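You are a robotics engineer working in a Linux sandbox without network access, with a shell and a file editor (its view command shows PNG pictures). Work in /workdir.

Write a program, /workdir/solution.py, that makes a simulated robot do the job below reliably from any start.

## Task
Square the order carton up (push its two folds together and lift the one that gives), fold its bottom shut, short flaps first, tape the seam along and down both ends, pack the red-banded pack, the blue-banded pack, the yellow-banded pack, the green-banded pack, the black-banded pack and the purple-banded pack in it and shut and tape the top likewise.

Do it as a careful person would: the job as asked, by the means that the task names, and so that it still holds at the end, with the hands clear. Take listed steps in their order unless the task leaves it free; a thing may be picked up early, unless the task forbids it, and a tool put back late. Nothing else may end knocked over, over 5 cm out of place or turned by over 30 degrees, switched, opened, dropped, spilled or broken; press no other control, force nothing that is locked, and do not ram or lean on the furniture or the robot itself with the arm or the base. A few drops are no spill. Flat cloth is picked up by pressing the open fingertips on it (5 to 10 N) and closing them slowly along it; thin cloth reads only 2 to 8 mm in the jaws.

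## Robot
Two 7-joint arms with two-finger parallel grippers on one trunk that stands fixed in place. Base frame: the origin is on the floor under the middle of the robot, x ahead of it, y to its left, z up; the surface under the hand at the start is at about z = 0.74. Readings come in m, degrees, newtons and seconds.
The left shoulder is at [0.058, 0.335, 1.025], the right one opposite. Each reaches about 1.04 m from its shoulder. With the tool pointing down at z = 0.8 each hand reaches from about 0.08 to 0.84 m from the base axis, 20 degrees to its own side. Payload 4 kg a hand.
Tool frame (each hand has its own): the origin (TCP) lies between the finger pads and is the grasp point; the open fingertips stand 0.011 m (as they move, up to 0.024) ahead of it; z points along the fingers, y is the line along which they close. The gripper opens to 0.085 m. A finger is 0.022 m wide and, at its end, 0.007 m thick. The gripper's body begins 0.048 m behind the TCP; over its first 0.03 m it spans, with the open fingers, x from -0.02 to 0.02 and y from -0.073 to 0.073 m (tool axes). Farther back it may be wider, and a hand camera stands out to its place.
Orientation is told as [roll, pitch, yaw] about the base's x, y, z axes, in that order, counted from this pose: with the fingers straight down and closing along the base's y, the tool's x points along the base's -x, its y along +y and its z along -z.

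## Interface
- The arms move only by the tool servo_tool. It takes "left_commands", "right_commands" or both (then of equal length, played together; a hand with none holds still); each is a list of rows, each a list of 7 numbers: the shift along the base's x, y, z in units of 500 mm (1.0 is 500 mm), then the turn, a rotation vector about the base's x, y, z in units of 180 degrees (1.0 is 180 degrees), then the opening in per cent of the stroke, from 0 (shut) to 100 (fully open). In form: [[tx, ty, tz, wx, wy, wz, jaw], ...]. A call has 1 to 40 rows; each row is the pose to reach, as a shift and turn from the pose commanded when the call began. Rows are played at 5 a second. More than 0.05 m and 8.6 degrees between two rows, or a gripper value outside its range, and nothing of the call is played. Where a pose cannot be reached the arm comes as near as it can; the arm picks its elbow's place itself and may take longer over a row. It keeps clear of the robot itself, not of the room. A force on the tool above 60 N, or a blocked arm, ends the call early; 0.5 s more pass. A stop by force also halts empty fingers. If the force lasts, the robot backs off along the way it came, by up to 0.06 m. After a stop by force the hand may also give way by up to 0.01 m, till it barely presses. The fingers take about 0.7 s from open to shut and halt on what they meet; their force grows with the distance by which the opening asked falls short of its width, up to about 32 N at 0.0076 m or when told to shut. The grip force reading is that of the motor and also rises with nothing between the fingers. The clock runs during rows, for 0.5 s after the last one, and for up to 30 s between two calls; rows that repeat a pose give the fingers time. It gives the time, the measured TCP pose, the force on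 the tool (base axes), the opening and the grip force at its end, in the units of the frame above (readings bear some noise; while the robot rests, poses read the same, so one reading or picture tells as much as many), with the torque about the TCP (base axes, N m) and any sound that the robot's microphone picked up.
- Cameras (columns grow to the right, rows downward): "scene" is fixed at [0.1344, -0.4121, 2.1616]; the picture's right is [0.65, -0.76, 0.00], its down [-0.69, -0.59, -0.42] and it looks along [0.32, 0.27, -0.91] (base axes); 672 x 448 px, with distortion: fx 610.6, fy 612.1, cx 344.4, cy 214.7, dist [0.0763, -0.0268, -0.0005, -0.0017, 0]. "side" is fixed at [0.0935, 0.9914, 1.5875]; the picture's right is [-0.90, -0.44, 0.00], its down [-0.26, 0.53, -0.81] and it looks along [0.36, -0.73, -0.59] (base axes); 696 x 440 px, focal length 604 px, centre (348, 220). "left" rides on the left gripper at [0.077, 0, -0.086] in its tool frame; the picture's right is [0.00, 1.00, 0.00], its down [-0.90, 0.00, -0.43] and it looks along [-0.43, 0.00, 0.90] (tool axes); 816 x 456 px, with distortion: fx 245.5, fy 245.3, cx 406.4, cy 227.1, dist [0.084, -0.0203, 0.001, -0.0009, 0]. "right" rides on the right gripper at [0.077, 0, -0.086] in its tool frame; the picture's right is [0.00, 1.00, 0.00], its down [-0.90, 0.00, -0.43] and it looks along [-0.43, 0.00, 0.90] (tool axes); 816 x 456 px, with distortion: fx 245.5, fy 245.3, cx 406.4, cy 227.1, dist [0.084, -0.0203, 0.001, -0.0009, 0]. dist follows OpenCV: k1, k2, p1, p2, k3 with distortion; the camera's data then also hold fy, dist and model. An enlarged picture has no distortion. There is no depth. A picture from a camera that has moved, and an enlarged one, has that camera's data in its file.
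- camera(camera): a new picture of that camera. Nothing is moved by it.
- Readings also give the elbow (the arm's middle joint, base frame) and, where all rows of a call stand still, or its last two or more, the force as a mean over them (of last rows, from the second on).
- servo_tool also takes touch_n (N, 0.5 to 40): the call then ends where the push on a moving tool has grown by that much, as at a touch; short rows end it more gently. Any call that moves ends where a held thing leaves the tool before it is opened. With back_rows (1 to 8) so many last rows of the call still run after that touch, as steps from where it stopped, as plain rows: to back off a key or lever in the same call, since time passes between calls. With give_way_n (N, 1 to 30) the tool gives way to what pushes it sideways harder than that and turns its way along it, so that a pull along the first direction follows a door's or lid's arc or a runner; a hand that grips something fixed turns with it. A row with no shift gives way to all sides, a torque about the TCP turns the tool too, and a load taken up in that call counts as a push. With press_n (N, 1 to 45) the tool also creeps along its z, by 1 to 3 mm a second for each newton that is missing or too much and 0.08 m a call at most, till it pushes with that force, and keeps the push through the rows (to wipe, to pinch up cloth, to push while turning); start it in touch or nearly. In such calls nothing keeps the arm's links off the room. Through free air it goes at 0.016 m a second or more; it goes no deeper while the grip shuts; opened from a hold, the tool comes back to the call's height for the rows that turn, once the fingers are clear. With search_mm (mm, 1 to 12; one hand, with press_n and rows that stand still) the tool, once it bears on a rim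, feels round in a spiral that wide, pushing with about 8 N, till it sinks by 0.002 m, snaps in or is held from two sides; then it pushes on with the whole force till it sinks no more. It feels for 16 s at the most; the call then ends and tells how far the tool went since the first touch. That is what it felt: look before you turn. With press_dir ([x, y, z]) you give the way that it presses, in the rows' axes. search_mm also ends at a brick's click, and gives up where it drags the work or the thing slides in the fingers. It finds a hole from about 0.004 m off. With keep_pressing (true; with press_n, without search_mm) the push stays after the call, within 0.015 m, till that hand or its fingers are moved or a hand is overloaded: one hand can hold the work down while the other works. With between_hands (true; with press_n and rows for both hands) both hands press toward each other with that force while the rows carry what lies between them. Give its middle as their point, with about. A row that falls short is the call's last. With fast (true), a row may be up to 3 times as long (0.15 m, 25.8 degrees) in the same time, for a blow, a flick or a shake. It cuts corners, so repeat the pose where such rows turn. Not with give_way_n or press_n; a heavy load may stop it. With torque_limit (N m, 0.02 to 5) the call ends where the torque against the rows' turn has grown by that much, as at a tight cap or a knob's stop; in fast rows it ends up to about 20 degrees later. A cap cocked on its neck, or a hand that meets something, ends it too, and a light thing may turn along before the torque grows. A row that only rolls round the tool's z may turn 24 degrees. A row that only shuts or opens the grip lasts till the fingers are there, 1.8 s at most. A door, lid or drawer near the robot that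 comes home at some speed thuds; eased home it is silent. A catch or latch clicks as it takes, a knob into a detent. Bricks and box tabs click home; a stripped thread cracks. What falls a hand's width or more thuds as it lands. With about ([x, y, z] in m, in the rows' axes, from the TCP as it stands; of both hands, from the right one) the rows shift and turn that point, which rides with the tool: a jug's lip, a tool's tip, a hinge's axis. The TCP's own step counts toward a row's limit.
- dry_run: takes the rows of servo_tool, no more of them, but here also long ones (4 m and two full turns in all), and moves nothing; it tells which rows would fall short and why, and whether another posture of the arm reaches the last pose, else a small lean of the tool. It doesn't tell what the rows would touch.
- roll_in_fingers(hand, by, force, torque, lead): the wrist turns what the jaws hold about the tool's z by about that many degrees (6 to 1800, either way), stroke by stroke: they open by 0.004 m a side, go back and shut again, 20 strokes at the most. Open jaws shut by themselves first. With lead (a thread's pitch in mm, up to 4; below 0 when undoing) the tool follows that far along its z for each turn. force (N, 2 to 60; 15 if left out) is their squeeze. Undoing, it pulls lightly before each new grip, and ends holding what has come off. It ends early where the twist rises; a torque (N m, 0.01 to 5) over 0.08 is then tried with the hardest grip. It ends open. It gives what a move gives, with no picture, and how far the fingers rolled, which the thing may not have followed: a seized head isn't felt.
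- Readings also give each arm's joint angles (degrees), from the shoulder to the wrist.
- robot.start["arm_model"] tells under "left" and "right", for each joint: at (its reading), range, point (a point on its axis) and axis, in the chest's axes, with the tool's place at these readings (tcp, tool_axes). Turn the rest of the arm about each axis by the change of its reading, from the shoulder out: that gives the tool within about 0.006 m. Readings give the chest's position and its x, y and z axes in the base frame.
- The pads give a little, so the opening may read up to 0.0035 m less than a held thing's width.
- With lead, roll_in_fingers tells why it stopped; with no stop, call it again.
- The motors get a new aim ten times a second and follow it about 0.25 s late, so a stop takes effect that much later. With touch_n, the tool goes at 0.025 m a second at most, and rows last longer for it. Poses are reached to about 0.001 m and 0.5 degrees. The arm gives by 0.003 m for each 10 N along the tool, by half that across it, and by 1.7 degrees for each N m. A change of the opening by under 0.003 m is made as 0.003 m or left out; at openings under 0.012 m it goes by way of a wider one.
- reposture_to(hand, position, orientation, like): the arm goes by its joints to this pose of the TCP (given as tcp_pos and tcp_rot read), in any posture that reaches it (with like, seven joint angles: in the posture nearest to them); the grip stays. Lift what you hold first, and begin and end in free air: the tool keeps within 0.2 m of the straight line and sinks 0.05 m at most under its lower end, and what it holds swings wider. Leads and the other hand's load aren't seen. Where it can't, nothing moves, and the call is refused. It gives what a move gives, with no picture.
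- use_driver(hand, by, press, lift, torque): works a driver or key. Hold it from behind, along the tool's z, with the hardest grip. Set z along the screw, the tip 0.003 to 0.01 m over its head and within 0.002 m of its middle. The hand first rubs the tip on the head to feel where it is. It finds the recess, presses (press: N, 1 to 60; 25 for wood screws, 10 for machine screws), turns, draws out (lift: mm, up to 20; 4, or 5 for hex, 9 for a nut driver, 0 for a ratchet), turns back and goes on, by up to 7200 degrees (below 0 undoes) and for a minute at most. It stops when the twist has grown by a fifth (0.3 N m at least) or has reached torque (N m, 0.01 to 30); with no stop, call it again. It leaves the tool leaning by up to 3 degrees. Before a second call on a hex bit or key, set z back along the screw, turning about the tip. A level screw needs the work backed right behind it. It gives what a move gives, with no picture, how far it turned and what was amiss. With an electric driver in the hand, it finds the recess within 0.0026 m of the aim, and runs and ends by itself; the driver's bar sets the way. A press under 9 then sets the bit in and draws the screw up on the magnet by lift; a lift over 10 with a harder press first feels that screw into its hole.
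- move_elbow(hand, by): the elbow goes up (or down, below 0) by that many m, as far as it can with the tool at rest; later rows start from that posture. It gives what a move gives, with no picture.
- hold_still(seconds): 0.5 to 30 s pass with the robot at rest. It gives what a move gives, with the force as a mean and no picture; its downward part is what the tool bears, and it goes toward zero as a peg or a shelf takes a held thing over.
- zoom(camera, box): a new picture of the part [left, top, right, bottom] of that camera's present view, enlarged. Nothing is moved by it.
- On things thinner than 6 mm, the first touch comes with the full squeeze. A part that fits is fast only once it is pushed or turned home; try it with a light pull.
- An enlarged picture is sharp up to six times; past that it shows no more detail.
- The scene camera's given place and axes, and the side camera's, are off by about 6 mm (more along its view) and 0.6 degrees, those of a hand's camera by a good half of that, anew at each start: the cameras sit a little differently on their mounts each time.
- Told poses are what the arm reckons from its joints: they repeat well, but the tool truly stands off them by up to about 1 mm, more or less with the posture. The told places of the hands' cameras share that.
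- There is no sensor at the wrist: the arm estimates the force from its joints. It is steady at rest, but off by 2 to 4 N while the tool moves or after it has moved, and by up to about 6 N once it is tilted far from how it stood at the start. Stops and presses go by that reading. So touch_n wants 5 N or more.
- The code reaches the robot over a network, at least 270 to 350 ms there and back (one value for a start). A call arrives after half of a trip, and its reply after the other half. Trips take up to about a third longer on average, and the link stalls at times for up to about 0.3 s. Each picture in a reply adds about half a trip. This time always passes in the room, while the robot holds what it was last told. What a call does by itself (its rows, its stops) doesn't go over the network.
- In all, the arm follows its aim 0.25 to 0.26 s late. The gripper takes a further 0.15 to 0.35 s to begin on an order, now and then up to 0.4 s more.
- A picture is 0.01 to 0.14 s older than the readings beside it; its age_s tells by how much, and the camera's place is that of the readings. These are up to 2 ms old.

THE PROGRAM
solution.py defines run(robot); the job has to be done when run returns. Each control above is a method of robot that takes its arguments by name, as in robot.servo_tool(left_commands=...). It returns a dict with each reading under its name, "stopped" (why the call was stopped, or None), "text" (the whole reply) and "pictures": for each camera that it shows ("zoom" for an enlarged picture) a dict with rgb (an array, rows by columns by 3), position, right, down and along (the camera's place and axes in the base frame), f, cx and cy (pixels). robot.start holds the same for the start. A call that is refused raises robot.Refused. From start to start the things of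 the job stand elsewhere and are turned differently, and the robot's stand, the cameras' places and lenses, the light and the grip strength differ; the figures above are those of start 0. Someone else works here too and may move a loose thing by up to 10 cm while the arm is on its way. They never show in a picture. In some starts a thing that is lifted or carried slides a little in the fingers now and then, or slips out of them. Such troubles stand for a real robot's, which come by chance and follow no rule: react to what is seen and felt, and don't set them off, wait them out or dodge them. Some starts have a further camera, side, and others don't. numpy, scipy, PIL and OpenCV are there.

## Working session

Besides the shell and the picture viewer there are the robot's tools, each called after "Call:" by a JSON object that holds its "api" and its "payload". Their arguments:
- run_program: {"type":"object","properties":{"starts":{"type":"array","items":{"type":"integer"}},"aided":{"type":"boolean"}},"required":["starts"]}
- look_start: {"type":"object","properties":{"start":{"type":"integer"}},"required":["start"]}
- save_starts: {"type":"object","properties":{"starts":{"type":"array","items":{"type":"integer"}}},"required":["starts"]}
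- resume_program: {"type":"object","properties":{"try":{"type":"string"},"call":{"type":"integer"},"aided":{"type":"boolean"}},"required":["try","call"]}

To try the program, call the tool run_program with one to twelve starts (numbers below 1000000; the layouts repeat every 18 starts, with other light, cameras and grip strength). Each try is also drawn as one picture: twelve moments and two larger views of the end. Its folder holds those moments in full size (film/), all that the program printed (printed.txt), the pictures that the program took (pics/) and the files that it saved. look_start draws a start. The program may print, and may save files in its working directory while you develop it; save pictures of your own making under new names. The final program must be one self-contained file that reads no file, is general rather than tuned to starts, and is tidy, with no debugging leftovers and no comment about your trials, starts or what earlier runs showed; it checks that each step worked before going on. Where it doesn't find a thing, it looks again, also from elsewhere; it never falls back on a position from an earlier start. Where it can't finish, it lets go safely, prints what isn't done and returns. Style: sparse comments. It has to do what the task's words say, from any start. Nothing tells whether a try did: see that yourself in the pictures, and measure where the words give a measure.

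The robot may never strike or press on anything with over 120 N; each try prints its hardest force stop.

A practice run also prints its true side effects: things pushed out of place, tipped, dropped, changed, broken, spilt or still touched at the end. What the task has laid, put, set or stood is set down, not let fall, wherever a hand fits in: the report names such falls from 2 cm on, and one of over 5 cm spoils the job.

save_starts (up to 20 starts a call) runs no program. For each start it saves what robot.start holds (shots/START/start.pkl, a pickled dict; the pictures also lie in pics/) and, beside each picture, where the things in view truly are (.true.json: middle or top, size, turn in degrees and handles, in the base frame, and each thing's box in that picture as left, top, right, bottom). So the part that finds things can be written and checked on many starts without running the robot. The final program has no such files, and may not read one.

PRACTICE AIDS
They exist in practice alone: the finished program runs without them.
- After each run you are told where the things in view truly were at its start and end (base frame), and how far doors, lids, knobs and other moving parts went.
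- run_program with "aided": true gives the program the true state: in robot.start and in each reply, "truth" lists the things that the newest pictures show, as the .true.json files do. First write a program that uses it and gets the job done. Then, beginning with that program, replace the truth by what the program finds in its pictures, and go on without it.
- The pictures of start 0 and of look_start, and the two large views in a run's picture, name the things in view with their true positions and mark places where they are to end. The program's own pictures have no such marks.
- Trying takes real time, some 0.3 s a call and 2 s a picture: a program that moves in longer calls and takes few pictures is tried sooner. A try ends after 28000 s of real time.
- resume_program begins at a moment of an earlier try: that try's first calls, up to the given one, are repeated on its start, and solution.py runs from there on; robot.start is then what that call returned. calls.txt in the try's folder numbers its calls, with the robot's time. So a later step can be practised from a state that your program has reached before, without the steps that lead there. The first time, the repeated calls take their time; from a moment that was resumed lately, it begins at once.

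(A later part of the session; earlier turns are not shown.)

```bash
cd /workdir && cat dev/job.py
```

```text
def viewpoint(eye, target, camera):
    """Waypoint from which the camera has the target in the part of its picture that the fingers leave free."""
    R = pointing(target - eye, camera) @ rot(Y, 10)
    return eye - R @ EYE, R, 100


class Job:
    def __init__(self, robot):
        self.bot = Bot(robot)
        self.faults = Trouble, robot.Refused
        self.gain = {h: white_gain(robot.start["pictures"][h]) for h in SIDE}
        self.fix = {h: np.zeros(6) for h in SIDE}
        self.spot = self.leaflet = self.carton = self.carton_view = self.gun_home = self.gun_stand = None
        self.seen, self.sides = {}, [1, -1, 0] * 2
        self.retrying = self.squeezed = self.gun_handled = self.rolled = False

    def view(self, hand):
        view = View(self.bot.robot.camera(camera=hand)["pictures"][hand], self.fix[hand], self.gain[hand])
        return view if self.bot.load[hand] else view.without_fingers(self.bot.width(hand) / 0.00085)

    def look(self, hand, target, distance=0.26, cameras=(X,)):
        back = unit((self.bot.arm[hand].points[1] - target) * V(1, 1, 0))
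        options = [[viewpoint(target + far * unit(Z + slope * back), target, camera)]
                   for far in (distance, distance + 0.2) for slope in (0, 0.25, 0.5, 0.9) for camera in cameras]
        self.bot.reach(hand, self.bot.easiest(hand, options))
        return self.view(hand)

    def expect(self, carton):
        self.carton, self.bot.things = carton, [thing for thing in (self.leaflet, carton) if thing]
        return carton

    def survey(self):
        """Finds the table's edges, how the hands' cameras sit, and the things on the table."""
        bot = self.bot
        views = [(h, self.view(h)) for h in SIDE]
        bot.wall = table_side(views[1][1]) + 0.035
        for h, side in SIDE.items():
            for eye, target, camera in ((V(0.52, 0.38, 1.14), V(0.6, 0.2, TABLE), Y), (V(0.62, 0.28, 1.18), V(0.7, 0.3, TABLE), X),
                                        (V(0.52, 0.14, 1.1), V(0.56, 0.18, TABLE), X - 0.5 * Y)):
                bot.reach(h, viewpoint(*(V(1, side, 1) * v for v in (eye, target, camera))))
                views.append((h, self.view(h)))
            bot.park(h)
        self.fix = mount_errors(views)
        front, side = table_front([v for _, v in views]), table_side(views[1][1])
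        bot.wall, table = side + 0.028, V(front + 0.22, side + 0.62, TABLE)
        for name in LOOSE:
            spread = 0.16 if name == "flat carton" else (0.35, 0.65)
            self.seen[name] = agreed([locate_loose(name, v, table, spread) for _, v in views])
        self.gun_home = self.seen["tape gun"]
        self.leaflet = Leaflet(*best_of(locate(v, leaflet_outline, table + 0.22 * X, (0.1, 0.2), range(-24, 25, 4))
                                        for _, v in views))
        self.expect(None)
        x = np.clip(0.585, front + 0.12, self.leaflet.place[0] - 0.19)
        self.spot = V(x, np.interp(x, (0.54, 0.585), (0.08, 0.03)), TABLE)

    def hand_for(self, place):
        """The hand on that side; the other one makes way."""
        hand = "left" if place[1] > self.spot[1] else "right"
        self.bot.park(OTHER[hand])
        return hand

    def search(self, name):
        """Looks all over the table for a thing."""
        fits = [self.seen[name]._replace(score=0)]
        targets = [V(x, y, TABLE) for x in (0.45, 0.72) for y in (-0.42, -0.2, 0.25, 0.48)]
        for target in sorted(targets, key=lambda p: norm(p - fits[0].place)):
            with suppress(*self.faults):
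                fits.append(locate_loose(name, self.look(self.hand_for(target), target, 0.42), target, 0.3))
            if fits[-1].score > 0.55:
                break
        self.seen[name] = best_of(fits)

    def find(self, name):
        """A close look at a thing where it was last seen, and else wherever it lies."""
        for _ in range(3):
            last = self.seen[name]
            axis = rot(Z, last.yaw) @ X
            target = last.place + (0.07 * axis if name == "tape gun" else 0)
            view = self.look(self.hand_for(last.place), target, 0.4 if name == "flat carton" else 0.25, (axis, X))
            fit = locate_loose(name, view, last.place, 0.2, self.squeezed)
            if fit.score < 0.45:
                self.search(name)
                require(self.seen[name].score > 0.35, "the %s is not in sight" % name)
                continue
            self.seen[name] = fit
            if norm(fit.place - last.place) < 0.05:
                return fit
        raise Trouble("the %s cannot be made out" % name)

    def confirm(self, name, hand):
        last = self.seen[name]
        fit = locate(self.view(hand), LOOSE[name][0], last.place, 0.01, [last.yaw])
        require(fit.score > 0.28 and same_pose(fit, last), "the %s has moved" % name)

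    def find_carton(self, hand="right", shapes=()):
        """Looks at the carton, which has its known shape or one of these."""
        target = self.carton.at(h=self.carton.reach) + 0.02 * X
        for h, distance in ((hand, 0.26), (hand, 0.33), (OTHER[hand], 0.3)):
            self.bot.park(OTHER[h])
            self.carton_view = self.look(h, target, distance)
            fit, c = max(((c.locate(self.carton_view), c) for c in shapes or [self.carton]), key=lambda pair: pair[0].score)
            if h != hand:
                self.bot.park(h)
            if fit.score > (0.44 if c.reach else 0.53):
                return self.expect(c.moved(fit.place, fit.yaw))
        raise Trouble("the carton does not stand as it should")

    def square(self):
        if not self.carton:
            self.open_up()
        self.find_carton()

    def open_up(self):
        bot, gun = self.bot, self.seen["tape gun"]
        tube = Carton(self.spot - 0.02 * Y, 0, TABLE + 2 * HALF_WIDE + SKIN, 0, HALF_TUBE - SKIN)
        flat = self.seen["flat carton"]
        if flat.score < 0.45 or self.retrying:
            flat = self.find("flat carton")
        for _ in range(4):
            ways = squaring(flat, tube, gun)
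            for h in SIDE:
                bot.reach(h, sum(ways[h], []))
            fits = locate_flat([self.view(h) for h in SIDE], flat.place, 0.12, self.squeezed)
            before, flat = flat, Fit(*(np.mean(v, 0) for v in zip(*fits))) if same_pose(*fits) else best_of(fits)
            self.seen["flat carton"] = flat
            require(flat.score > 0.45, "the flat carton is not under the hands")
            if same_pose(flat, before, 0.02):
                break
        ways, squeezes = squaring(flat, tube, gun), []
        for stage, speed in enumerate((0.1, 0.1, 0.04, 0.025)):
            bot.move(speed, hold=2, **{h: ways[h][stage] for h in SIDE})
            squeezes.append(bot.squeeze(Y))
            show(bot, 'sq')
        require(flat.skew or squeezes[-1] - squeezes[1] > 6, "the fingers do not hold the folds")
        again, self.squeezed = self.squeezed, True
        self.seen["flat carton"] = flat._replace(place=self.spot - 0.04 * Y, yaw=0)
        bot.move(0.06, hold=2, **{h: ways[h][4] for h in SIDE})
        for sunk in np.arange(0.04, 0.1, 0.005) if again else ():
            ways = squaring(flat, tube, gun, sunk)
            bot.move(0.03, hold=1, right=ways["right"][4][-1])
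            show(bot, 'ledge %.1f' % (1000 * bot.give("right")))
            if bot.force("right") @ (Y + Z) > 6:
                break
        bot.move(0.06, left=ways["left"][5])
        show(bot, 'left off %.1f' % (1000 * bot.give("right")))
        require(not again or bot.give("right") > 0.002, "the fold has slipped from under the hand")
        over, back, off, away = ways["right"][5:]
        bot.move(0.05, hold=35, right=over)
        press = bot.force("right")[2]
        bot.move(0.05, hold=3, right=back)
        bot.move(0.015, hold=3, right=off)
        bot.move(0.15, hold=2, right=away)
        show(bot, 'press %.1f' % (press - bot.force("right")[2]), [])
        require(press - bot.force("right")[2] > 4, "the carton has not opened")
        self.expect(tube)

    def turn(self, goal, rising, half, grip, camera, slants, offset=0.0):
        """A quarter turn of the carton; rising and camera are given along its t, n and z."""
        c = self.find_carton("right", [self.carton, goal] if self.retrying else ())
        if c.top[2] == goal.top[2]:
            return
        axes = V(c.t, c.n, Z)
        quarter_turn(self.bot, c.moved(c.at(offset), c.yaw), goal, rising @ axes, half, grip, camera @ axes, slants)
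        self.expect(goal)
        try:
            self.find_carton("left" if goal.reach else "right")
        except self.faults:
            self.carton = c
            raise

    def stand_up(self):
        self.turn(Carton(self.spot, 10, BOTTOM_UP), -Y, (HALF_TUBE, HALF_LONG + SKIN, HALF_WIDE + SKIN),
                  (0.03, 0.03), Z, dict.fromkeys(SIDE, (38, -30)), 0.005)

    def tip_on_end(self):
        self.turn(Carton(self.spot, 85, TABLE + 2 * HALF_LONG + SKIN, 0, strip=0.18), X, (HALF_LONG + SKIN, HALF_WIDE + SKIN, HALF_TALL),
                  (0.04, 0.06), -X, {"left": (-38, -38), "right": (35, -35)})

    def stand_upright(self):
        self.turn(Carton(self.spot, 85, UPRIGHT), X, (HALF_TALL, HALF_WIDE + SKIN, HALF_LONG + SKIN),
                  (-0.005, 0.055), -X, {"left": (-35, -38), "right": (-15, -38)})

    def line_up(self):
        """Brings the open carton to where both arms reach it well."""
        yaw = 48 if self.carton.top[2] > UPRIGHT else np.interp(self.spot[0], (0.54, 0.585), (64, 57))
        for _ in range(3):
            c = self.find_carton("left")
            goal = c.moved(self.spot, yaw)
            if same_pose(c, goal, 0.02, 6):
                return
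            slide_by_flap(self.bot, c, goal)
            self.expect(goal)
        raise Trouble("the carton does not stay in place")

    def fold(self):
        """Creases the short flaps, holds them down and creases the long ones over them."""
        bot = self.bot
        if self.retrying and not self.find_carton("left", [self.carton.folded(k) for k in (0, 2, 3, 4)]).creased:
            self.line_up()
        c = self.carton
        if c.creased == 4:
            return
        left, right = folding(c)
        bot.reach("left", sum(left, []))
        bot.reach("right", right[0] + right[1], right[2] + right[3])
        require(self.retrying or c.rim(self.view("left"))[0] > 0.33, "the carton has moved")
        bot.move(0.08, left=left[0], right=right[0])
        show(bot, 'short')
        bot.move(0.12, left=left[1], right=right[1])
        bot.move(0.12, left=left[2][:2])
        bot.move(0.04, left=left[2][2:])
        show(bot, 'straddle')
        bot.reach("right", right[2] + right[3])
        bot.move(0.08, right=right[2])
        show(bot, 'near')
        bot.move(left=left[3])
        bot.move(0.08, left=left[4])
        show(bot, 'far')
        bot.move(0.1, left=left[5], right=right[3])
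        require(self.find_carton("right", [c.folded(k) for k in (0, 2, 4)]).creased == 4, "the flaps are not creased")

    def hold_shut(self):
        """The left hand presses both long flaps down."""
        bot, c = self.bot, self.carton
        bot.elbow_out["left"] = ELBOW_OUT
        try:
            bot.reach("left", [astride(c, 0.1), astride(c, -0.012), astride(c, 0.03), beside(c, 0.03), beside(c, -0.012)])
        finally:
            bot.elbow_out["left"] = ELBOW_IN
        for _ in range(3):
            bot.move(left=astride(c, 0.1))
            require(not bot.move(0.025, touch=30, left=astride(c, 0.015)), "the flaps do not go down")
            bot.move(0.08, hold=2, left=astride(c, -0.012))
            show(bot, 'astride')
            fit = locate(self.view("left"), lid_outline, c.at(h=SKIN), 0.05, c.yaw + np.arange(-12, 13, 4))
            require(fit.score > 0.55, "the flaps do not lie shut")
            before, c = c, self.expect(c.moved(fit.place, fit.yaw))
            if same_pose(c, before, 0.011):
                return
            self.let_up(0.1)
        raise Trouble("the carton slides away")

    def let_up(self, by):
        p, R, _ = self.bot.aim["left"]
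        self.bot.move(0.12, left=[(p + 0.008 * Z, R, 100), (p + by * Z, R, 100)])

    def find_gun(self):
        """The gun belongs where it first lay, or where someone has moved it since; it is taken from its stand."""
        last, gun = self.seen["tape gun"], self.find("tape gun")
        if not (self.gun_handled or same_pose(gun, last, 0.04, 20)):
            self.gun_home = gun
        self.gun_stand = self.gun_stand or gun._replace(place=V(max(gun.place[0], 0.505), *gun.place[1:]))
        self.gun_handled = False
        return gun

    def drag_gun(self, goal):
        bot, gun = self.bot, self.seen["tape gun"]
        path = bot.easiest("right", gun_moves(gun, goal))
        bot.reach("right", path)
        if not gun.skew:
            self.confirm("tape gun", "right")
        bot.pick("right", path[1], HANDLE_WIDTHS + 0.01 * (gun.skew == 90), [])
        show(bot, "drag")
        self.gun_handled, self.seen["tape gun"] = True, goal
        *carry, rest = [w for w in path if w[2] < 50]
        away = path[3 + len(carry):]
        bot.move(0.06, 25, right=carry)
        bot.set_down("right", rest, away[0])
        bot.move(right=away)
        gun = self.find_gun()
        require(not gun.skew, "the tape gun does not lie flat")
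        return gun

    def take_gun(self, gun):
        bot, stand = self.bot, self.gun_stand
        bot.reach("right", [gun_grasp(gun, 60, 0.12), gun_grasp(gun, 60)] + gun_lift(gun))
        self.confirm("tape gun", "right")
        place, axes = gun_in_hand()
        bot.pick("right", gun_grasp(gun, 60), HANDLE_WIDTHS, [(*(place + axes @ middle), radius) for middle, radius in GUN_BALLS])
        bot.way_back["right"] = gun_lift(stand)[::-1] + [gun_grasp(stand, 0), gun_grasp(stand, 60, 0.12)]
        self.gun_handled, self.seen["tape gun"] = True, stand
        bot.move(0.12, right=gun_lift(gun))

    def run_tape(self):
        bot, c = self.bot, self.carton
        sight, onto, first, second, off = tape_strokes(c, gun_in_hand())
        bot.reach("right", sight + onto + first, first[-1:] + second + off)
        bot.move(0.08, hold=3, right=sight)
        free = bot.force("right")[2]
        roller = locate_roller(self.view("left"), bot.pose("right"))
        require(roller.score > 0.35 and abs(roller.yaw) < 9, "the tape gun has shifted in the fingers")
        slide = 0.6 * roller.place[0] + 0.003 * (1 + self.retrying % 3)
        sight, onto, first, second, off = tape_strokes(c, gun_in_hand(slide, roller.yaw))
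        bot.move(0.1, right=onto[:2])
        bot.move(0.02, hold=2, right=onto[2])
        show(bot, 'stick')
        bot.move(0.05, 25, hold=3, right=first[:-1])
        for _ in range(5):
            lack = TAPE_PRESS - bot.force("right")[2] + free
            show(bot, 'top %.1f' % (TAPE_PRESS - lack))
            slide -= np.clip(lack / 1700, -0.003, 0.005)
            sight, onto, first, second, off = tape_strokes(c, gun_in_hand(slide, roller.yaw))
            bot.move(0.05, hold=3, right=first[-2])
            if lack < 5:
                break
        bot.move(0.05, 25, hold=2, right=first[-1])
        show(bot, 'mid %.1f' % (bot.force("right")[2] - free))
        bot.ease("right", second + off)
        self.let_up(0.04)
        bot.move(0.12, left=beside(c, 0.03))
        bot.move(0.05, left=beside(c, -0.012))
        bot.move(0.045, 25, hold=1, right=second[:-2])
        show(bot, 'second')
        bot.move(0.03, hold=1, right=second[-2])
        show(bot, 'wall')
        bot.move(0.04, hold=1, right=second[-1])
        show(bot, 'far')
        self.rolled = bot.width("right") < HANDLE_WIDTHS[1]
        bot.move(0.08, right=off)
        show(bot, 'off')
        bot.shift(0.1, left=0.08 * Z)

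    def tape_holds(self):
        bot, c, views = self.bot, self.carton, []
        for h, side in SIDE.items():
            edge = c.at(side * HALF_LONG)
            options = [[viewpoint(edge + far * unit(side * c.t + up * Z - aside * c.n), edge, camera)] for far in (0.22, 0.3)
                       for aside in (0.3, 1) for up in (1.2, 2) for camera in (-side * c.t, side * c.t, c.n)]
            bot.reach(h, bot.easiest(h, options))
            views.append(self.view(h))
        return taped(c, *views)

    def tape(self):
        if self.retrying:
            self.expect(self.find_carton("right", [self.carton.folded(), self.carton.shut()]).folded())
            if self.rolled and self.tape_holds():
                self.expect(self.carton.shut())
                return self.return_gun()
        self.rolled = False
        bot, gun = self.bot, self.find_gun()
        taking = [gun_grasp(gun, 60, 0.12), gun_grasp(gun, 60)]
        if gun.skew or gun.place[0] < 0.495 or min(bot.clearance(taking), bot.comfort("right", taking + gun_lift(gun))) < 3:
            gun = self.drag_gun(self.gun_stand)
        self.hold_shut()
        c = self.carton
        try:
            self.expect(c.shut())
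            self.take_gun(gun)
            self.run_tape()
            bot.lay_back("right")
            self.gun_handled = False
            require(self.rolled and self.tape_holds(), "the tape does not cover the seam and both ends")
        except self.faults:
            self.expect(c)
            raise

    def fetch(self, hand, name):
        """Moves a pack that cannot be taken from above to a free place nearby."""
        bot, fit, gun = self.bot, self.seen[name], self.seen["tape gun"]
        axis = rot(Z, fit.yaw) @ X
        middle = V(self.spot[0] + 0.02, 0.37 * SIDE[hand], fit.place[2])
        places = grid(middle, X, Y, (0.08, 0.14), 0.02).reshape(-1, 3)
        body = places[:, None] + np.linspace(-0.07, 0.07, 5)[:, None] * axis
        gaps = [norm(body - f.place - x * rot(Z, f.yaw)[:, 0]) - PACK_RADIUS
                for k, f in self.seen.items() if k != name and k.endswith("pack") for x in (-0.07, 0, 0.07)]
        gaps += [gun_distance(gun, body), self.carton.distance(body) - 0.025, body[..., 1] - bot.wall - 0.05]
        goal = places[np.argmax(np.minimum(np.min(gaps, (0, 2)), 0.075) - 0.05 * norm(places - middle))]
        along = max((-0.02, -0.045, -0.07, 0.03), key=lambda x: min(gun_distance(gun, fit.place + x * axis), FINGER_ROOM))
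        options = []
        for lean in (10, 20, 30, 38):
            for toward in (-X, unit((fit.place - self.carton.top) * V(1, 1, 0))):
                for camera in (axis, -axis):
                    R = leaning(toward, lean, camera)
                    grip = along * axis - (0.004 + 0.022 * abs(R[2, 1])) * R[:, 2]
                    options.append([(fit.place + grip - 0.08 * R[:, 2], R, 82), (fit.place + grip, R, 82),
                                    (fit.place + grip - 0.08 * R[:, 2], R, 0), (goal + grip + 0.07 * Z, R, 0),
                                    (goal + grip, R, 0), (goal + grip - 0.08 * R[:, 2], R, 82)])
        path = bot.easiest(hand, options)
        bot.reach(hand, path)
        self.confirm(name, hand)
        bot.pick(hand, path[1], PACK_WIDTHS, PACK_BALLS)
        bot.way_back[hand] = path[3:]
        bot.move(0.12, **{hand: path[2:4]})
        self.seen[name] = fit._replace(place=goal)
        bot.lay_back(hand)

    def bring_pack(self, slot, side):
        """Carries a pack over the carton; returns the hand, which way round it is to lie and how it looked when taken."""
        bot, c, name = self.bot, self.carton, PACKS[slot] + " pack"
        for _ in range(3):
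            fit = self.find(name)
            hand, axis = self.hand_for(fit.place), rot(Z, fit.yaw) @ X
            grasp = [pack_grasp(fit.place, axis, jaw, up=up) for jaw, up in ((82, 0.08), (82, 0), (0, 0.07), (0, 0.27))]
            grasp[-1] = bot.arm[hand].drawn_in(grasp[-1])
            free = gun_distance(self.seen["tape gun"], grasp[1][0]) > FINGER_ROOM and bot.clearance(grasp[:3]) > -15
            if free and bot.comfort(hand, grasp) > 10:
                break
            self.fetch(hand, name)
        ways = {sign: sum(stowing(c, slot, side, sign), []) for sign in (-1, 1)}
        # The lower packs bear the upper ones best if they all lie the same way round.
        sign = max(ways, key=lambda s: min(bot.comfort(hand, grasp, ways[s]), 6 if slot < 3 else 25))
        bot.reach(hand, grasp, ways[sign])
        self.confirm(name, hand)
        bot.pick(hand, grasp[1], PACK_WIDTHS, PACK_BALLS)
        bot.way_back[hand] = [grasp[3], grasp[2], pack_grasp(fit.place, axis, 0), grasp[0]]
        taken = self.view(hand).within(*bot.pose(hand))
        bot.move(0.15, **{hand: grasp[2:]})
        bot.reach(hand, ways[sign])
        return hand, sign, taken

    def stow(self, slot, side):
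        bot, c = self.bot, self.carton
        hand, sign, taken = self.bring_pack(slot, side)
        view = self.view(hand)
        slide = slide_of(taken, view.within(*bot.pose(hand)))
        show(bot, 'slide %s %.2f' % (slide.place, slide.score), [])
        require(slide.score > 0.2 and norm(slide.place) < 0.015, "the pack has shifted in the fingers")
        require(c.rim(view)[1] > 0.5 / (1 + self.retrying), "the carton has moved")
        lower, release, roll, out = stowing(c, slot, side, sign, slide.place)
        bot.move(0.08, **{hand: lower[:3]})
        for aside in np.outer([0] if side else [0, 0.018, -0.018], layer_of(c, slot)[2]):
            bot.move(0.08, **{hand: shifted(lower[3], aside)})
            bot.move(0.025, touch=20, **{hand: shifted(lower[4], aside)})
            show(bot, 'down', [hand])
            if bot.pose(hand)[0][2] < lower[4][0][2] + 0.015:
                break
            bot.move(0.08, **{hand: shifted(lower[3], aside)})
        else:
            raise Trouble("the pack finds no room")
        bot.load[hand] = []
        bot.grip(hand, release[0][2])
        bot.move(0.06, **{hand: [shifted(release[1], aside)] + roll[:1]})
        if roll:
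            bot.move(0.04, **{hand: roll[1:]})
        bot.move(0.12, **{hand: out})
        return hand

    def roll_aside(self, slot, fit):
        """Rolls a pack that has come to rest in the way of the next to the wall."""
        bot, c = self.bot, self.carton
        (middle, along, across), axis = layer_of(c, slot), rot(Z, fit.yaw) @ X
        lying = (fit.place - middle - axis * ((fit.place - middle) @ along) / (axis @ along)) @ across
        if slot % 3 == 0:
            self.sides[slot:slot + 2] = (1, -1) if lying > -0.02 else (-1, 1)
        side = self.sides[slot]
        if side * lying < 0.052 or abs(axis @ across) > 0.3:
            ways = [stowing(c, slot, side, sign, lying=min(side * lying, 0.045)) for sign in (1, -1)]
            path = max((lower[:3] + roll + out for lower, _, roll, out in ways), key=partial(bot.comfort, "left"))
            bot.park("right")
            bot.reach("left", path)
            bot.move(0.08, left=path[:4])
            bot.move(0.025, touch=20, left=path[4:-1])
            show(bot, 'rolled %.3f' % lying, ['left'])
            bot.move(0.08, left=path[-1])

    def pack(self, slot):
        if self.retrying:
            self.find_carton()
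        if not (self.retrying and locate_packed(self.carton, self.carton_view, slot)):
            for earlier in range(slot - slot % 3, slot):
                fit = locate_packed(self.carton, self.carton_view, earlier)
                if fit:
                    self.roll_aside(earlier, fit)
            self.find_carton(self.stow(slot, self.sides[slot]))
            require(locate_packed(self.carton, self.carton_view, slot), "the %s pack is not in the carton" % PACKS[slot])
        del self.seen[PACKS[slot] + " pack"]

    def return_gun(self):
        gun = self.gun_stand and self.find_gun()
        if gun and (gun.skew or not same_pose(gun, self.gun_home, 0.025, 12)):
            require(same_pose(self.drag_gun(self.gun_home), self.gun_home, 0.03, 15), "the tape gun is not in its place")
        for h in SIDE:
            self.bot.park(h)

    def withdraw(self):
        """Raises the hands, lays back what they hold and parks them."""
        bot, c = self.bot, self.carton
        height = c.top[2] + c.reach + 0.05 if c else TABLE + 0.2
        hands = sorted(SIDE, key=lambda h: not bot.load[h])
        for h in hands:
            for again in (False, True):
                with suppress(*self.faults):
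                    if again:
                        bot.part()
                    bot.rise(h, height + max([ball[2] for ball in bot.load[h]], default=0) * 1.5)
                    break
        for h in hands:
            for _ in range(2):
                with suppress(*self.faults):
                    if bot.load[h]:
                        bot.lay_back(h)
            with suppress(*self.faults):
                if bot.load[h]:
                    p, R, _ = bot.aim[h]
                    bot.set_down(h, (V(*p[:2], TABLE), R, 0), (p, R, 100))
                bot.park(h)

    def attempt(self, step):
        for count in range(6):
            self.retrying = count
            try:
                step()
                return True
            except (*self.faults, ValueError, IndexError, cv2.error) as trouble:
                print(trouble)
                show(self.bot, trouble)
                self.gun_handled = True
                self.withdraw()
            if any(self.bot.load.values()):
                break
        return False

    def steps(self):
        return [("look over the table", self.survey), ("square the carton", self.square), ("stand it bottom up", self.stand_up),
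                ("line it up", self.line_up), ("fold the bottom", self.fold), ("tape the bottom", self.tape),
                ("tip it on its end", self.tip_on_end), ("stand it upright", self.stand_upright), ("line it up", self.line_up),
                *(("pack the %s-banded pack" % colour, partial(self.pack, slot)) for slot, colour in enumerate(PACKS)),
                ("line it up", self.line_up), ("fold the top", self.fold), ("tape the top", self.tape),
                ("put the tape gun back", self.return_gun)]


def run(robot):
    job = Job(robot)
    steps = job.steps()
    while steps and job.attempt(steps[0][1]):
        steps.pop(0)
    if len(steps) > 1 and job.attempt(job.return_gun):
        steps.pop()
    print("Not done: " + "; ".join(name for name, _ in steps) if steps else "Done.")
```

```bash
cd /workdir && cat dev/steps.py; cat dev/ed.py; ls dev; grep -n "def squaring" -A45 dev/final_077.py
```

```text
class Carton:
    """The carton: t runs along the seam toward the robot's left, n across it; its flaps reach above its top."""

    def __init__(self, xy, yaw, top, reach=FLAP, half_wide=HALF_WIDE, creased=0, strip=0):
        self.top = self.place = V(xy[0], xy[1], top)
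        self.yaw = yaw
        self.t = rot(Z, yaw) @ Y
        self.n = np.cross(self.t, Z)
        self.reach, self.half_wide, self.creased, self.strip = reach, half_wide, creased, strip

    def moved(self, xy, yaw):
        return Carton(xy, yaw, self.top[2], self.reach, self.half_wide, self.creased, self.strip)

    def folded(self, creased=4):
        return Carton(self.top, self.yaw, self.top[2], SPRUNG if creased == 4 else FLAP, creased=creased)

    def shut(self):
        return Carton(self.top, self.yaw, self.top[2], 0, strip=1)

    def at(self, t=0.0, n=0.0, h=0.0):
        return self.top + t * self.t + n * self.n + h * Z

    def flap(self, out, angle, radius, off=SKIN):
        """A point outside the flap whose wall faces out, folded in by that angle."""
        short = abs(out @ self.t) > 0.5
        s, c = sincos(angle)
        hinge = self.top + (out * HALF_LONG - SHORT_DROP * Z if short else out * HALF_WIDE)
        return hinge + radius * (Z * c - out * s) + off * (out * c + Z * s)

    def distance(self, points):
        d = points - self.top
        beyond = np.stack([abs(d @ self.t) - HALF_LONG, abs(d @ self.n) - self.half_wide, d[..., 2] - self.reach], -1)
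        return norm(np.maximum(beyond, 0)) + np.minimum(beyond.max(-1), 0)

    def rim(self, view):
        """How well the upright flaps' edges show where they should, the best first."""
        edges = agreement(view, partial(flaps_outline, 0), V(*self.top[:2], self.yaw, 0)[None], self.top[2], 0.006)
        return -np.sort(-edges[:, 0])

    def locate(self, view, spread=0.12):
        yaws = self.yaw + np.arange(-30, 31, 6)
        view.learn("board", grid(self.top, self.t, self.n, (0.08, 0.08), 0.01))
        if self.reach:
            return locate(view, partial(flaps_outline, self.creased), self.top, spread, yaws, free=(1, 1, 1, 1))
        return locate(view, partial(top_outline, self.half_wide, self.strip), self.at(h=SKIN), spread, yaws)


class Leaflet(Fit):
    def distance(self, points):
        x, y, z = np.moveaxis((points - self.place) @ rot(Z, self.yaw), -1, 0)
        return np.max([0.45 * z - 0.89 * x, abs(y) - 0.21, z - 0.28], 0)


def squaring(flat, tube, gun, sunk=0.0):
    """Both hands' paths, stage by stage. Each fingertip's edge sits in the groove of a fold, and the carton is drawn to
    the tube's place while it opens. The right hand narrows before it goes down, so that its knuckles pass the gun's roll.
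    Where it has missed the groove, it has sunk until its knuckles bear on the fold."""
    roll = (gun.place + rot(Z, gun.yaw) @ ROLL - flat.place) @ rot(Z, flat.yaw)
    x = max((0, 0.012, -0.012, 0.024, -0.024), key=lambda x: min(np.hypot(abs(roll[0] - x) - 0.046, roll[1] + 0.242), 0.066))

    def tips(side, y, height, tilt, f=0.0, jaw=None):
        across = rot(Z, flat.yaw + f * (tube.yaw - flat.yaw)) @ Y
        middle = flat.place + f * (tube.at(-0.09) - flat.place)
        return tips_at(V(*middle[:2], TABLE + height) + x * np.cross(across, Z) + y * across,
                       leaning(side * across, tilt), jaw or (80 if side > 0 else 55), -PAD)

    def arc(angle, f=1.0, out=0.0):
        (s, c), radius = sincos(angle), out - sunk + np.interp(angle, (71, 87, 112, 124), (0.177, 0.175, 0.175, 0.177))
        tilt = np.clip(90 - angle, -20, 12) if sunk else np.clip(45 - angle / 2, -15, 12)
        return tips(-1, -0.02 - radius * c, 0.0036 + radius * s, tilt, f)

    ajar = flat.skew
    high, inside = 0.2 + 0.002 * ajar, 0.18 + 0.00035 * ajar
    rising = [(a, np.interp(a, (28, 36, 71), (0, 0.12, 1))) for a in (28, 36, 44, 53, 62, 71, 80, 87) if a > ajar + 8]
    if ajar > 15:
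        under = shifted(arc(ajar - 11, 0), -0.012 * Y)
        seating = [[shifted(under, 0.07 * Z)], [under], [arc(ajar - 4, 0, 0.002), arc(ajar + 6, 0)]]
    else:
        seating = [[tips(-1, -0.16, 0.08, 6, jaw=100)],
                   [tips(-1, -0.16, 0.025, 6, jaw=100), tips(-1, -0.218, 0.025, 12, jaw=100),
                    tips(-1, -0.218, 0.025, 12), tips(-1, -0.213, 0.01, 12)],
                   [tips(-1, -0.196, 0.01, 12), tips(-1, -0.19, 0.058, 12), tips(-1, -0.184, 0.058, 12)]]
    return {"left": [[tips(1, 0.19, high, 8)], [tips(1, inside, 0.08, 8)],
                     [tips(1, inside, 0.016, 8), *[tips(1, 0.212, 0.015, 8)] * 2, tips(1, 0.212, 0.0038, 8)],
                     [tips(1, 0.196, 0.0038, 8), tips(1, 0.19, 0.0038, 8), tips(1, 0.184, 0.0038, 9.5)][:1 if ajar > 15 else 3],
                     [tips(1, 0.2, 0.005, 10, f) for _, f in rising], [tips(1, 0.23, 0.06, 15, 1), tips(1, 0.4, 0.22, 10, 1)]],
            "right": [[tips(-1, -0.19, high, 8, jaw=100)], *seating, [arc(a, f) for a, f in rising],
                      [arc(a) for a in (100, 112, 124, 130, 137)], [arc(a, 1, 0.001) for a in (130, 120, 110, 100, 90)],
                      [arc(83) if sunk else arc(90, 1, 0.015)], [arc(86, 1, sunk + 0.095)]]}


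def quarter_turn(bot, start, goal, rising, half, grip, camera, slants):
    """Squeezes the carton between the hands, turns its rising side up and sets it down at the goal.

    half is its half size along rising, across and up; each hand's slant toward its camera has a first and a last value.
    """
    hinge = np.cross(rising, Z)

    def pose(hand, angle, gap, lift=0.0):
        f, (s, c) = angle / 90, sincos(angle)
        R = rot(Z, f * (goal.yaw - start.yaw)) @ rot(hinge, angle)
        out = hinge * np.sign(hinge[1]) * SIDE[hand]
        lean, square = sincos(np.interp(f, (0, 1), slants[hand]))
        middle = V(*(start.top + f * (goal.top - start.top))[:2], TABLE + half[0] * s + half[2] * c + lift)
        touch = grip[0] * rising + grip[1] * Z + out * (half[1] + gap + PAD * abs(lean))
        return tips_at(middle + R @ touch, R @ pointing(-out * square - camera * lean, camera), 60)

    closing = {h: [pose(h, 0, 0.03, 0.04), pose(h, 0, 0.02), pose(h, 0, -0.005)] for h in SIDE}
    turning = {h: [pose(h, a, -0.005, 0.012) for a in range(0, 91, 10)] for h in SIDE}
    leaving = {h: [pose(h, 90, -0.005, -0.001), pose(h, 90, 0.012), pose(h, 90, 0.03, 0.05)] for h in SIDE}
    for h in SIDE:
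        bot.reach(h, closing[h] + turning[h] + leaving[h])
    bot.move(0.08, hold=2, **{h: closing[h][:2] for h in SIDE})
    loose = bot.squeeze(hinge)
    bot.move(0.02, hold=3, **{h: closing[h][2] for h in SIDE})
    show(bot, 'squeeze %.1f' % (bot.squeeze(hinge) - loose))
    if bot.squeeze(hinge) - loose < 3:
        bot.move(0.05, **{h: closing[h][1::-1] for h in SIDE})
        raise Trouble("the hands do not hold the carton")
    bot.move(0.06, 25, **turning)
    show(bot, 'turned')
    bot.move(0.03, **leaving)


def slide_by_flap(bot, c, goal):
    """Pinches the left short flap and slides the open carton to the goal."""
    def pinch(k, jaw, up=0.0):
        return k.flap(k.t, 0, FLAP - 0.012 + up, 0), leaning(-k.n, 15, k.n), jaw

    way = [Carton(c.top + f * (goal.top - c.top), c.yaw + f * (goal.yaw - c.yaw), c.top[2]) for f in np.linspace(0, 1, 7)]
    bot.reach("left", [pinch(c, 60, 0.06)] + [pinch(k, 0) for k in way] + [pinch(goal, 60, 0.06)])
    bot.move(0.1, left=pinch(c, 60))
    bot.grip("left", 0)
    show(bot, 'pinch')
    bot.move(0.08, 25, left=[pinch(k, 0) for k in way])
    bot.grip("left", 60)
    bot.move(0.1, left=pinch(goal, 60, 0.06))


def folding(c):
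    """The hands' paths that crease the short flaps, hold them down and crease the long ones over them."""
    t, n = c.t, c.n

    def push(out, angle, off=SKIN):
        edge = -PAD * np.clip((55 - angle) / 10, -1, 1)
        radius = np.interp(angle, (0, 45, 65), (0.082, 0.066, 0.046))
        return tips_at(c.flap(out, angle, radius, off), leaning(out, 35), 80, edge)

    def hook(out, toward, lean, angle, off=SKIN, radius=0.07, along=0.0):
        R = leaning(toward, lean, out)
        low = -0.007 * np.sign(R[2, 1])
        return tips_at(c.flap(out, angle, radius, off) - along * toward, R, 0, -PAD, low * min(1, angle / 45))

    def straddle(h):
        jaw = np.interp(h, (0.015, 0.035, 0.05), (70, 82, 100))
        return tips_at(c.at(0.005 * (h > 0.055), 0.033, h - SHORT_DROP + SKIN), leaning(t, 3 + 180 * h, n), jaw)

    angles = (0, 15, 30, 45, 60, 75, 90, 103)
    left = [shifted(push(t, 0, 0.03), 0.06 * Z), push(t, 0, 0.02)] + [push(t, a) for a in angles]
    right = [hook(-t, -n, 30, 0, 0.02, r, 0.035) for r in (0.13, 0.07)] + [hook(-t, -n, 30, a, along=0.035) for a in angles]
    near = [push(-n, 0, 0.04)] + [push(-n, a) for a in (0, 15, 30, 45, 60, 78, 99)]
    far = ([hook(n, t, 35, 0, 0.032, r) for r in (0.125, 0.075)]
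           + [hook(n, t, 35, a, radius=0.075) for a in (0, 15, 30, 45, 60, 75, 92)])
    return ([left, left[-2:3:-1], [shifted(left[4], 0.03 * Z), *map(straddle, (0.085, 0.06, 0.048, 0.035, 0.015, -0.009))],
             [straddle(0.13)] + far[:2], far[2:], far[-2:3:-1] + [shifted(far[4], 0.05 * Z)]],
            [right, right[-2:3:-1] + [shifted(right[4], 0.08 * Z), shifted(right[4], 0.08 * Z - 0.2 * n)],
             near, near[-2:2:-1] + [shifted(near[3], 0.05 * Z - 0.1 * n)]])


GUN_SLANT, HANDLE_WIDTHS, TAB, TAPE_PRESS = 44, V(0.016, 0.028), 0.064, 10
GUN_BALLS = [(ROLL, 0.06), (V(0.23, -0.025, 0), 0.035), (-0.045 * X, 0.02), (0.015 * X, 0.02)]


def gun_distance(gun, points):
    return np.min([norm(points - gun.place - rot(Z, gun.yaw) @ middle) - radius for middle, radius in GUN_BALLS], 0)


def gun_grasp(gun, jaw, up=0.0, slant=GUN_SLANT, camera=-X, along=0.0, roll=0.0):
    axes = rot(Z, gun.yaw) @ rot(X, roll)
    return gun.place + axes @ (GUN_GRIP + along * X) + up * Z, axes @ leaning(-X, slant, camera), jaw


def gun_moves(gun, goal):
    """Ways to move the gun over the table. One on its edge is tipped over. One on its back is hung by the handle's end,
    where it swivels between the pads, and laid down the other way round."""
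    if gun.skew == 0:
        way = (gun, 60, 0.12), (gun, 60, 0), (goal, 0, 0.002), (goal, 0, 0.001), (goal, 60, 0.12)
        return [[gun_grasp(*w, slant, camera) for w in way] for slant in (10, -10) for camera in (X, -X)]
    if gun.skew == 90:
        goal = goal._replace(yaw=goal.yaw - 10)
        way = ((gun, 75, 0.12, 0), (gun, 75, 0, 0), (gun, 0, 0.02, 0), (goal, 0, 0.03, -45), (goal, 0, 0.024, -50),
               (goal, 80, 0.024, -50), (goal, 100, 0.02, -20), (goal, 100, 0.12, 0))
        return [[gun_grasp(*w, slant, -X, -0.022, roll) for *w, roll in way] for slant in (20, 5)]
    way = ((gun, 60, 0.12, 5, 0, 0), (gun, 60, -0.004, 5, 0, 0), (gun, 20, 0, 5, 0, 0), (gun, 20, 0.15, 5, 0, 0.03),
           (gun, 20, 0.29, 5, 0, 0.08), (goal, 20, 0.29, 5, 90, 0.08), (goal, 20, 0.29, 5, 180, 0.1),
           (goal, 20, 0.28, 35, 180, 0.22), (goal, 20, 0.2, 35, 180, 0.08), (goal, 20, 0.1, 20, 180, 0.02),
           (goal, 20, 0.04, 12, 180, 0), (goal, 20, 0, 10, 180, 0), (goal, 60, 0.12, 10, 180, 0))
    return [[gun_grasp(*w, rot(Z, sense * turn) @ -X, along - 0.08) for *w, turn, along in way] for sense in (1, -1)]


def gun_lift(gun):
    return [gun_grasp(gun, 0, 0.1), shifted(gun_grasp(gun, 0, 0.22), V(0.04, 0.03, 0))]


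def gun_in_hand(slide=0.0, pitch=0.0):
    """The gun's place and axes in the tool frame, slid toward its nose and turned between the pads."""
    axes = leaning(-X, GUN_SLANT).T @ rot(-Y, pitch)
    return axes @ (slide * X - GUN_GRIP), axes


def locate_roller(view, tool):
    axes = tool[1] @ gun_in_hand()[1]
    view = view.within(tool[0] + axes @ (ROLLER * Y - GUN_GRIP * Z), axes @ rot(X, 90))
    return locate(view, roller_outline, 0 * X, (0.04, 0), range(-24, 25, 3), free=(1, 0, 0.6, 0))


def roller_at(c, held, along, height, lean, aside=0.0):
    """Waypoint that puts the roller over the seam, the handle leaning ahead."""
    s, co = sincos(lean)
    nose, back = -Z * co - c.t * s, Z * s - c.t * co
    R = np.column_stack([nose, back, np.cross(nose, back)]) @ held[1].T
    return c.at(along, aside, height) - R @ (held[0] + held[1] @ ROLLER), R, 0


def tape_strokes(c, held):
    """The roller's way: into sight, to the first end, up it and to the middle, on and down the other end, and off."""
    end, top = HALF_LONG + SKIN + ROLLER_RADIUS, SKIN + ROLLER_RADIUS
    wall = end - 0.013
    strokes = ([(-0.05, 0.09, 0, 0.03), (0, 0.038, 15, 0.03)],
               [(-end - 0.025, 0.04, -3), (-end - 0.015, -TAB, -3), (-wall, -TAB, -3)],
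               [(-wall, -0.002, -3), (-end + 0.008, top - 0.002, 0), (-end + 0.02, top - 0.001, 8),
                (-end + 0.024, top - 0.006, 12), (0, top - 0.006, 15)],
               [(end - 0.022, top - 0.006, 18), (end - 0.002, top + 0.005, 38), (end + 0.015, top, 57),
                (end + 0.008, -0.01, 57), (wall, -0.01, 57), (wall, -TAB, 57)],
               [(0.15, -0.06, 48), (0.16, 0.06, 25), (0.02, 0.08, 5)])
    return [[roller_at(c, held, *w) for w in stroke] for stroke in strokes]


def taped(c, left, right):
    """Whether the tape shows without a gap on the seam and, from its own side, on each end."""
    end = HALF_LONG + SKIN
    for first, last, views in ((c.at(-0.102, 0, SKIN), c.at(0.108, 0, SKIN), (left, right)),
                               (c.at(end, 0, -0.006), c.at(end, 0, -0.044), [left]),
                               (c.at(-end, 0, -0.016), c.at(-end, 0, -0.046), [right])):
        points = np.linspace(first, last, int(norm(last - first) / 0.0035))[:, None] + V(-0.045, 0, 0.045)[:, None] * c.n
        warmth = np.array([view.sample("warmth", points) for view in views])
        if np.sum(~(np.fmax.reduce(warmth[..., 1] - warmth[..., ::2].mean(2)) > 0.13)) > 2:
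            return False
    return True


def astride(c, height, jaw=90):
    """The left hand over both long flaps."""
    return tips_at(c.at(0.088, 0, SKIN + height), leaning(c.t, 38, -c.t), jaw, -PAD)


def beside(c, height):
    """The left hand over the far flap, out of the gun's way."""
    return tips_at(c.at(0.06, 0.076, SKIN + height), leaning(unit(c.t + c.n), 32, c.n - c.t), 0, 0, -0.007)


# Packs: three lie along the seam on the floor, three across them.
FLOOR = TABLE + 0.006
PACK_IN_HAND, PACK_WIDTHS, FINGER_ROOM = V(0.0135, 0, 0), (0.04, 0.058), 0.04
PACK_BALLS = [(*(PACK_IN_HAND + x * X), 0.03) for x in (-0.06, 0, 0.06)]


def pack_grasp(middle, axis, jaw, tilt=0.0, up=0.0):
    """The camera looks along the axis; tilt turns the hand about it."""
    R = rot(axis, tilt) @ pointing(-Z, axis)
    return middle + up * Z - R @ PACK_IN_HAND, R, jaw


def layer_of(c, slot):
    """The middle of a pack's layer, and the directions along and across its packs."""
    upper = slot // 3
    return V(*c.top[:2], FLOOR + (1 + 2 * upper) * PACK_RADIUS), *((c.n, c.t) if upper else (c.t, c.n))


def stowing(c, slot, side, sign, slid=0 * X, lying=None):
    """Paths that lower a pack, let it go, roll it from where it lies to the wall on that side, and leave.

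    The lower packs lie ahead of the middle, so that the upper ones stay in the notches beyond their ends.
    """
    upper, (rest, along, across) = slot // 3, layer_of(c, slot)
    lean = side * sign * np.cross(across, Z) @ along
    clear = c.top[2] + FLAP + PACK_RADIUS - rest[2]
    drop, wall, skew, ahead = (0.048, 0.046, 35, 0) if upper else (0.028, 0.031, 0, 0.014)

    def pose(out, up, tilt, jaw, turn=0.0):
        middle = rest + side * out * across + (up < 0.1) * sign * ahead * along
        return pack_grasp(middle, sign * rot(Z, turn) @ along, jaw, lean * tilt, up)

    low, behind = 0.004 if side else 0.009, max((drop if lying is None else lying) - 0.046, -0.036)
    way = [pose(0, clear + 0.04, 0, 0, skew), pose(0, clear - 0.035, 0, 0, skew), pose(0, clear - 0.05, 0, 0),
           pose(drop, 0.054, 10, 0), pose(drop, low, 10, 0), pose(drop, low, 10, 68), pose(drop - 0.008, 0.053, 10, 68)]
    way = [shifted(w, -w[1] @ slid) for w in way]
    roll = [pose(behind, 0.057, 0, 0), pose(behind, 0.013, 0, 0), pose(wall, 0.013, 8, 0), pose(wall - 0.012, 0.017, 6, 0)]
    return way[:5], way[5:], roll if side else [], [pose(0, clear + 0.04, 0, 0 if side else 68)]


def slide_of(before, after):
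    """How far the pack has slid between the pads from one view to the other, both in the tool frame."""
    x, (s, c) = np.linspace(-0.023, 0.07, 94)[:, None, None], sincos(np.linspace(-50, 50, 25)[:, None])
    skin = PACK_IN_HAND + x * X + np.interp(x, (0.02, 0.03, 0.067), (PACK_RADIUS, 0.0225, 0.018)) * (s * Y - c * Z)

    def pattern(view, slide):
        tone = np.nan_to_num(view.sample("tone", skin + slide))
        return unit(np.tanh(3 * (tone - cv2.GaussianBlur(tone, (0, 0), 4))).ravel())

    first, slides = pattern(before, 0 * X), grid(0 * X, X, Z, (0.018, 0.018), 0.001).reshape(-1, 3)
    return best_of(Fit(slide, 0, 0, first @ pattern(after, slide)) for slide in slides)


def locate_packed(c, view, slot):
    """Where a pack lies in the carton, in its layer or sunk to the floor, or None."""
    fit = max((locate(view, partial(band_outline, PACKS[slot]), layer_of(c, s)[0], 0.12, *LOOSE[PACKS[slot] + " pack"][2:])
               for s in range(slot, -1, -3)), key=lambda f: f.score + 5 * f.place[2])
    return fit if fit.score > 0.4 and c.distance(fit.place + rot(Z, fit.yaw)[:, 0] * np.mean(BAND)) < 0 else None
def sub(f,a,b,new):
    f='/workdir/dev/%s.py'%f; s=open(f).read(); i=s.index(a); j=s.index(b,i) if b else len(s); open(f,'w').write(s[:i]+new+s[j:])
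def rep(f,old,new):
    f='/workdir/dev/%s.py'%f; s=open(f).read(); assert s.count(old)==1,(old,s.count(old)); open(f,'w').write(s.replace(old,new))
an1.py
bb.py
bc.py
bg.py
bg2.py
bk.py
bp.py
br.py
bs.py
bt.py
bt2.py
bt3.py
core.py
core_v1.py
dbg.py
e1.py
e2.py
e216.py
e216b.py
e3.py
e4.py
e5.py
e6.py
e7.py
ed.py
fake.py
final_068.py
final_076.py
final_077.py
fit.py
geo.py
hull.py
job.py
job_v1.py
kin.py
lay.py
layouts.pkl
lib0.py
off
offall.py
p1.py
see.py
sh.py
sol_063.py
steps.py
steps_v1.py
t1.py
t10.py
t11.py
t12.py
t13.py
t14.py
t15.py
t2.py
t3.py
t4.py
t5.py
t6.py
t7.py
t8.py
t9.py
ts.py
tv.py
x.py
x_roller.py
940:def squaring(flat, tube, gun):
941-    """Both hands' paths, stage by stage. Each fingertip's edge sits in the groove of a fold, clear of the gun's roll,
942-    and the carton is drawn to the tube's place while it opens."""
943-    roll = (gun.place + rot(Z, gun.yaw) @ ROLL - flat.place) @ rot(Z, flat.yaw)
944-    x = max((0, 0.012, -0.012, 0.024, -0.024), key=lambda x: min(np.hypot(abs(roll[0] - x) - 0.038, roll[1] + 0.236), 0.064))
945-
946-    def tips(side, y, height, tilt, f=0.0):
947-        across = rot(Z, flat.yaw + f * (tube.yaw - flat.yaw)) @ Y
948-        middle = flat.place + f * (tube.at(-0.09) - flat.place)
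949-        return tips_at(V(*middle[:2], TABLE + height) + x * np.cross(across, Z) + y * across, leaning(side * across, tilt), 80, -PAD)
950-
951-    def arc(angle, f=1.0, radius=0.177):
952-        s, c = sincos(angle)
953-        return tips(-1, -0.02 - radius * c, 0.0036 + radius * s, np.clip(45 - angle / 2, -15, 12), f)
954-
955-    rising = ((28, 0), (36, 0.12), (44, 0.32), (53, 0.56), (62, 0.8), (71, 1), (80, 1), (87, 1))
956-    return {"left": [[tips(1, 0.19, 0.2, 8)], [tips(1, 0.18, 0.08, 8)],
957-                     [tips(1, 0.18, 0.016, 8), tips(1, 0.212, 0.015, 8), tips(1, 0.212, 0.0038, 8)],
958-                     [tips(1, 0.196, 0.0038, 8), tips(1, 0.19, 0.0038, 8), tips(1, 0.184, 0.0038, 9.5)],
959-                     [tips(1, 0.2, 0.005, 10, f) for _, f in rising] + [tips(1, 0.23, 0.06, 15, 1), tips(1, 0.4, 0.22, 10, 1)]],
960-            "right": [[tips(-1, -0.19, 0.2, 8)], [tips(-1, -0.16, 0.08, 6)],
961-                      [tips(-1, -0.16, 0.025, 6), tips(-1, -0.214, 0.025, 8), tips(-1, -0.214, 0.01, 12)],
962-                      [tips(-1, -0.196, 0.01, 12), tips(-1, -0.19, 0.058, 12), tips(-1, -0.184, 0.058, 12)],
963-                      [arc(a, f) for a, f in rising],
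964-                      [arc(a) for a in (100, 112, 124, 130, 137)], [arc(a) for a in (130, 120, 110, 100, 90)],
965-                      [arc(90, 1, 0.19)], [arc(90, 1, 0.27)]]}
966-
967-
968-def quarter_turn(bot, start, goal, rising, half, grip, camera, slants):
969-    """Squeezes the carton between the hands, turns its rising side up and sets it down at the goal.
970-
971-    half is its half size along rising, across and up; each hand's slant toward its camera has a first and a last value.
972-    """
973-    hinge = np.cross(rising, Z)
974-
975-    def pose(hand, angle, gap, lift=0.0):
976-        f, (s, c) = angle / 90, sincos(angle)
977-        R = rot(Z, f * (goal.yaw - start.yaw)) @ rot(hinge, angle)
978-        out = hinge * np.sign(hinge[1]) * SIDE[hand]
979-        lean, square = sincos(np.interp(f, (0, 1), slants[hand]))
980-        middle = V(*(start.top + f * (goal.top - start.top))[:2], TABLE + half[0] * s + half[2] * c + lift)
981-        touch = grip[0] * rising + grip[1] * Z + out * (half[1] + gap + PAD * abs(lean))
982-        return tips_at(middle + R @ touch, R @ pointing(-out * square - camera * lean, camera), 60)
983-
984-    closing = {h: [pose(h, 0, 0.03, 0.04), pose(h, 0, 0.02), pose(h, 0, -0.005)] for h in SIDE}
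985-    turning = {h: [pose(h, a, -0.005, 0.012) for a in range(0, 91, 10)] for h in SIDE}
```

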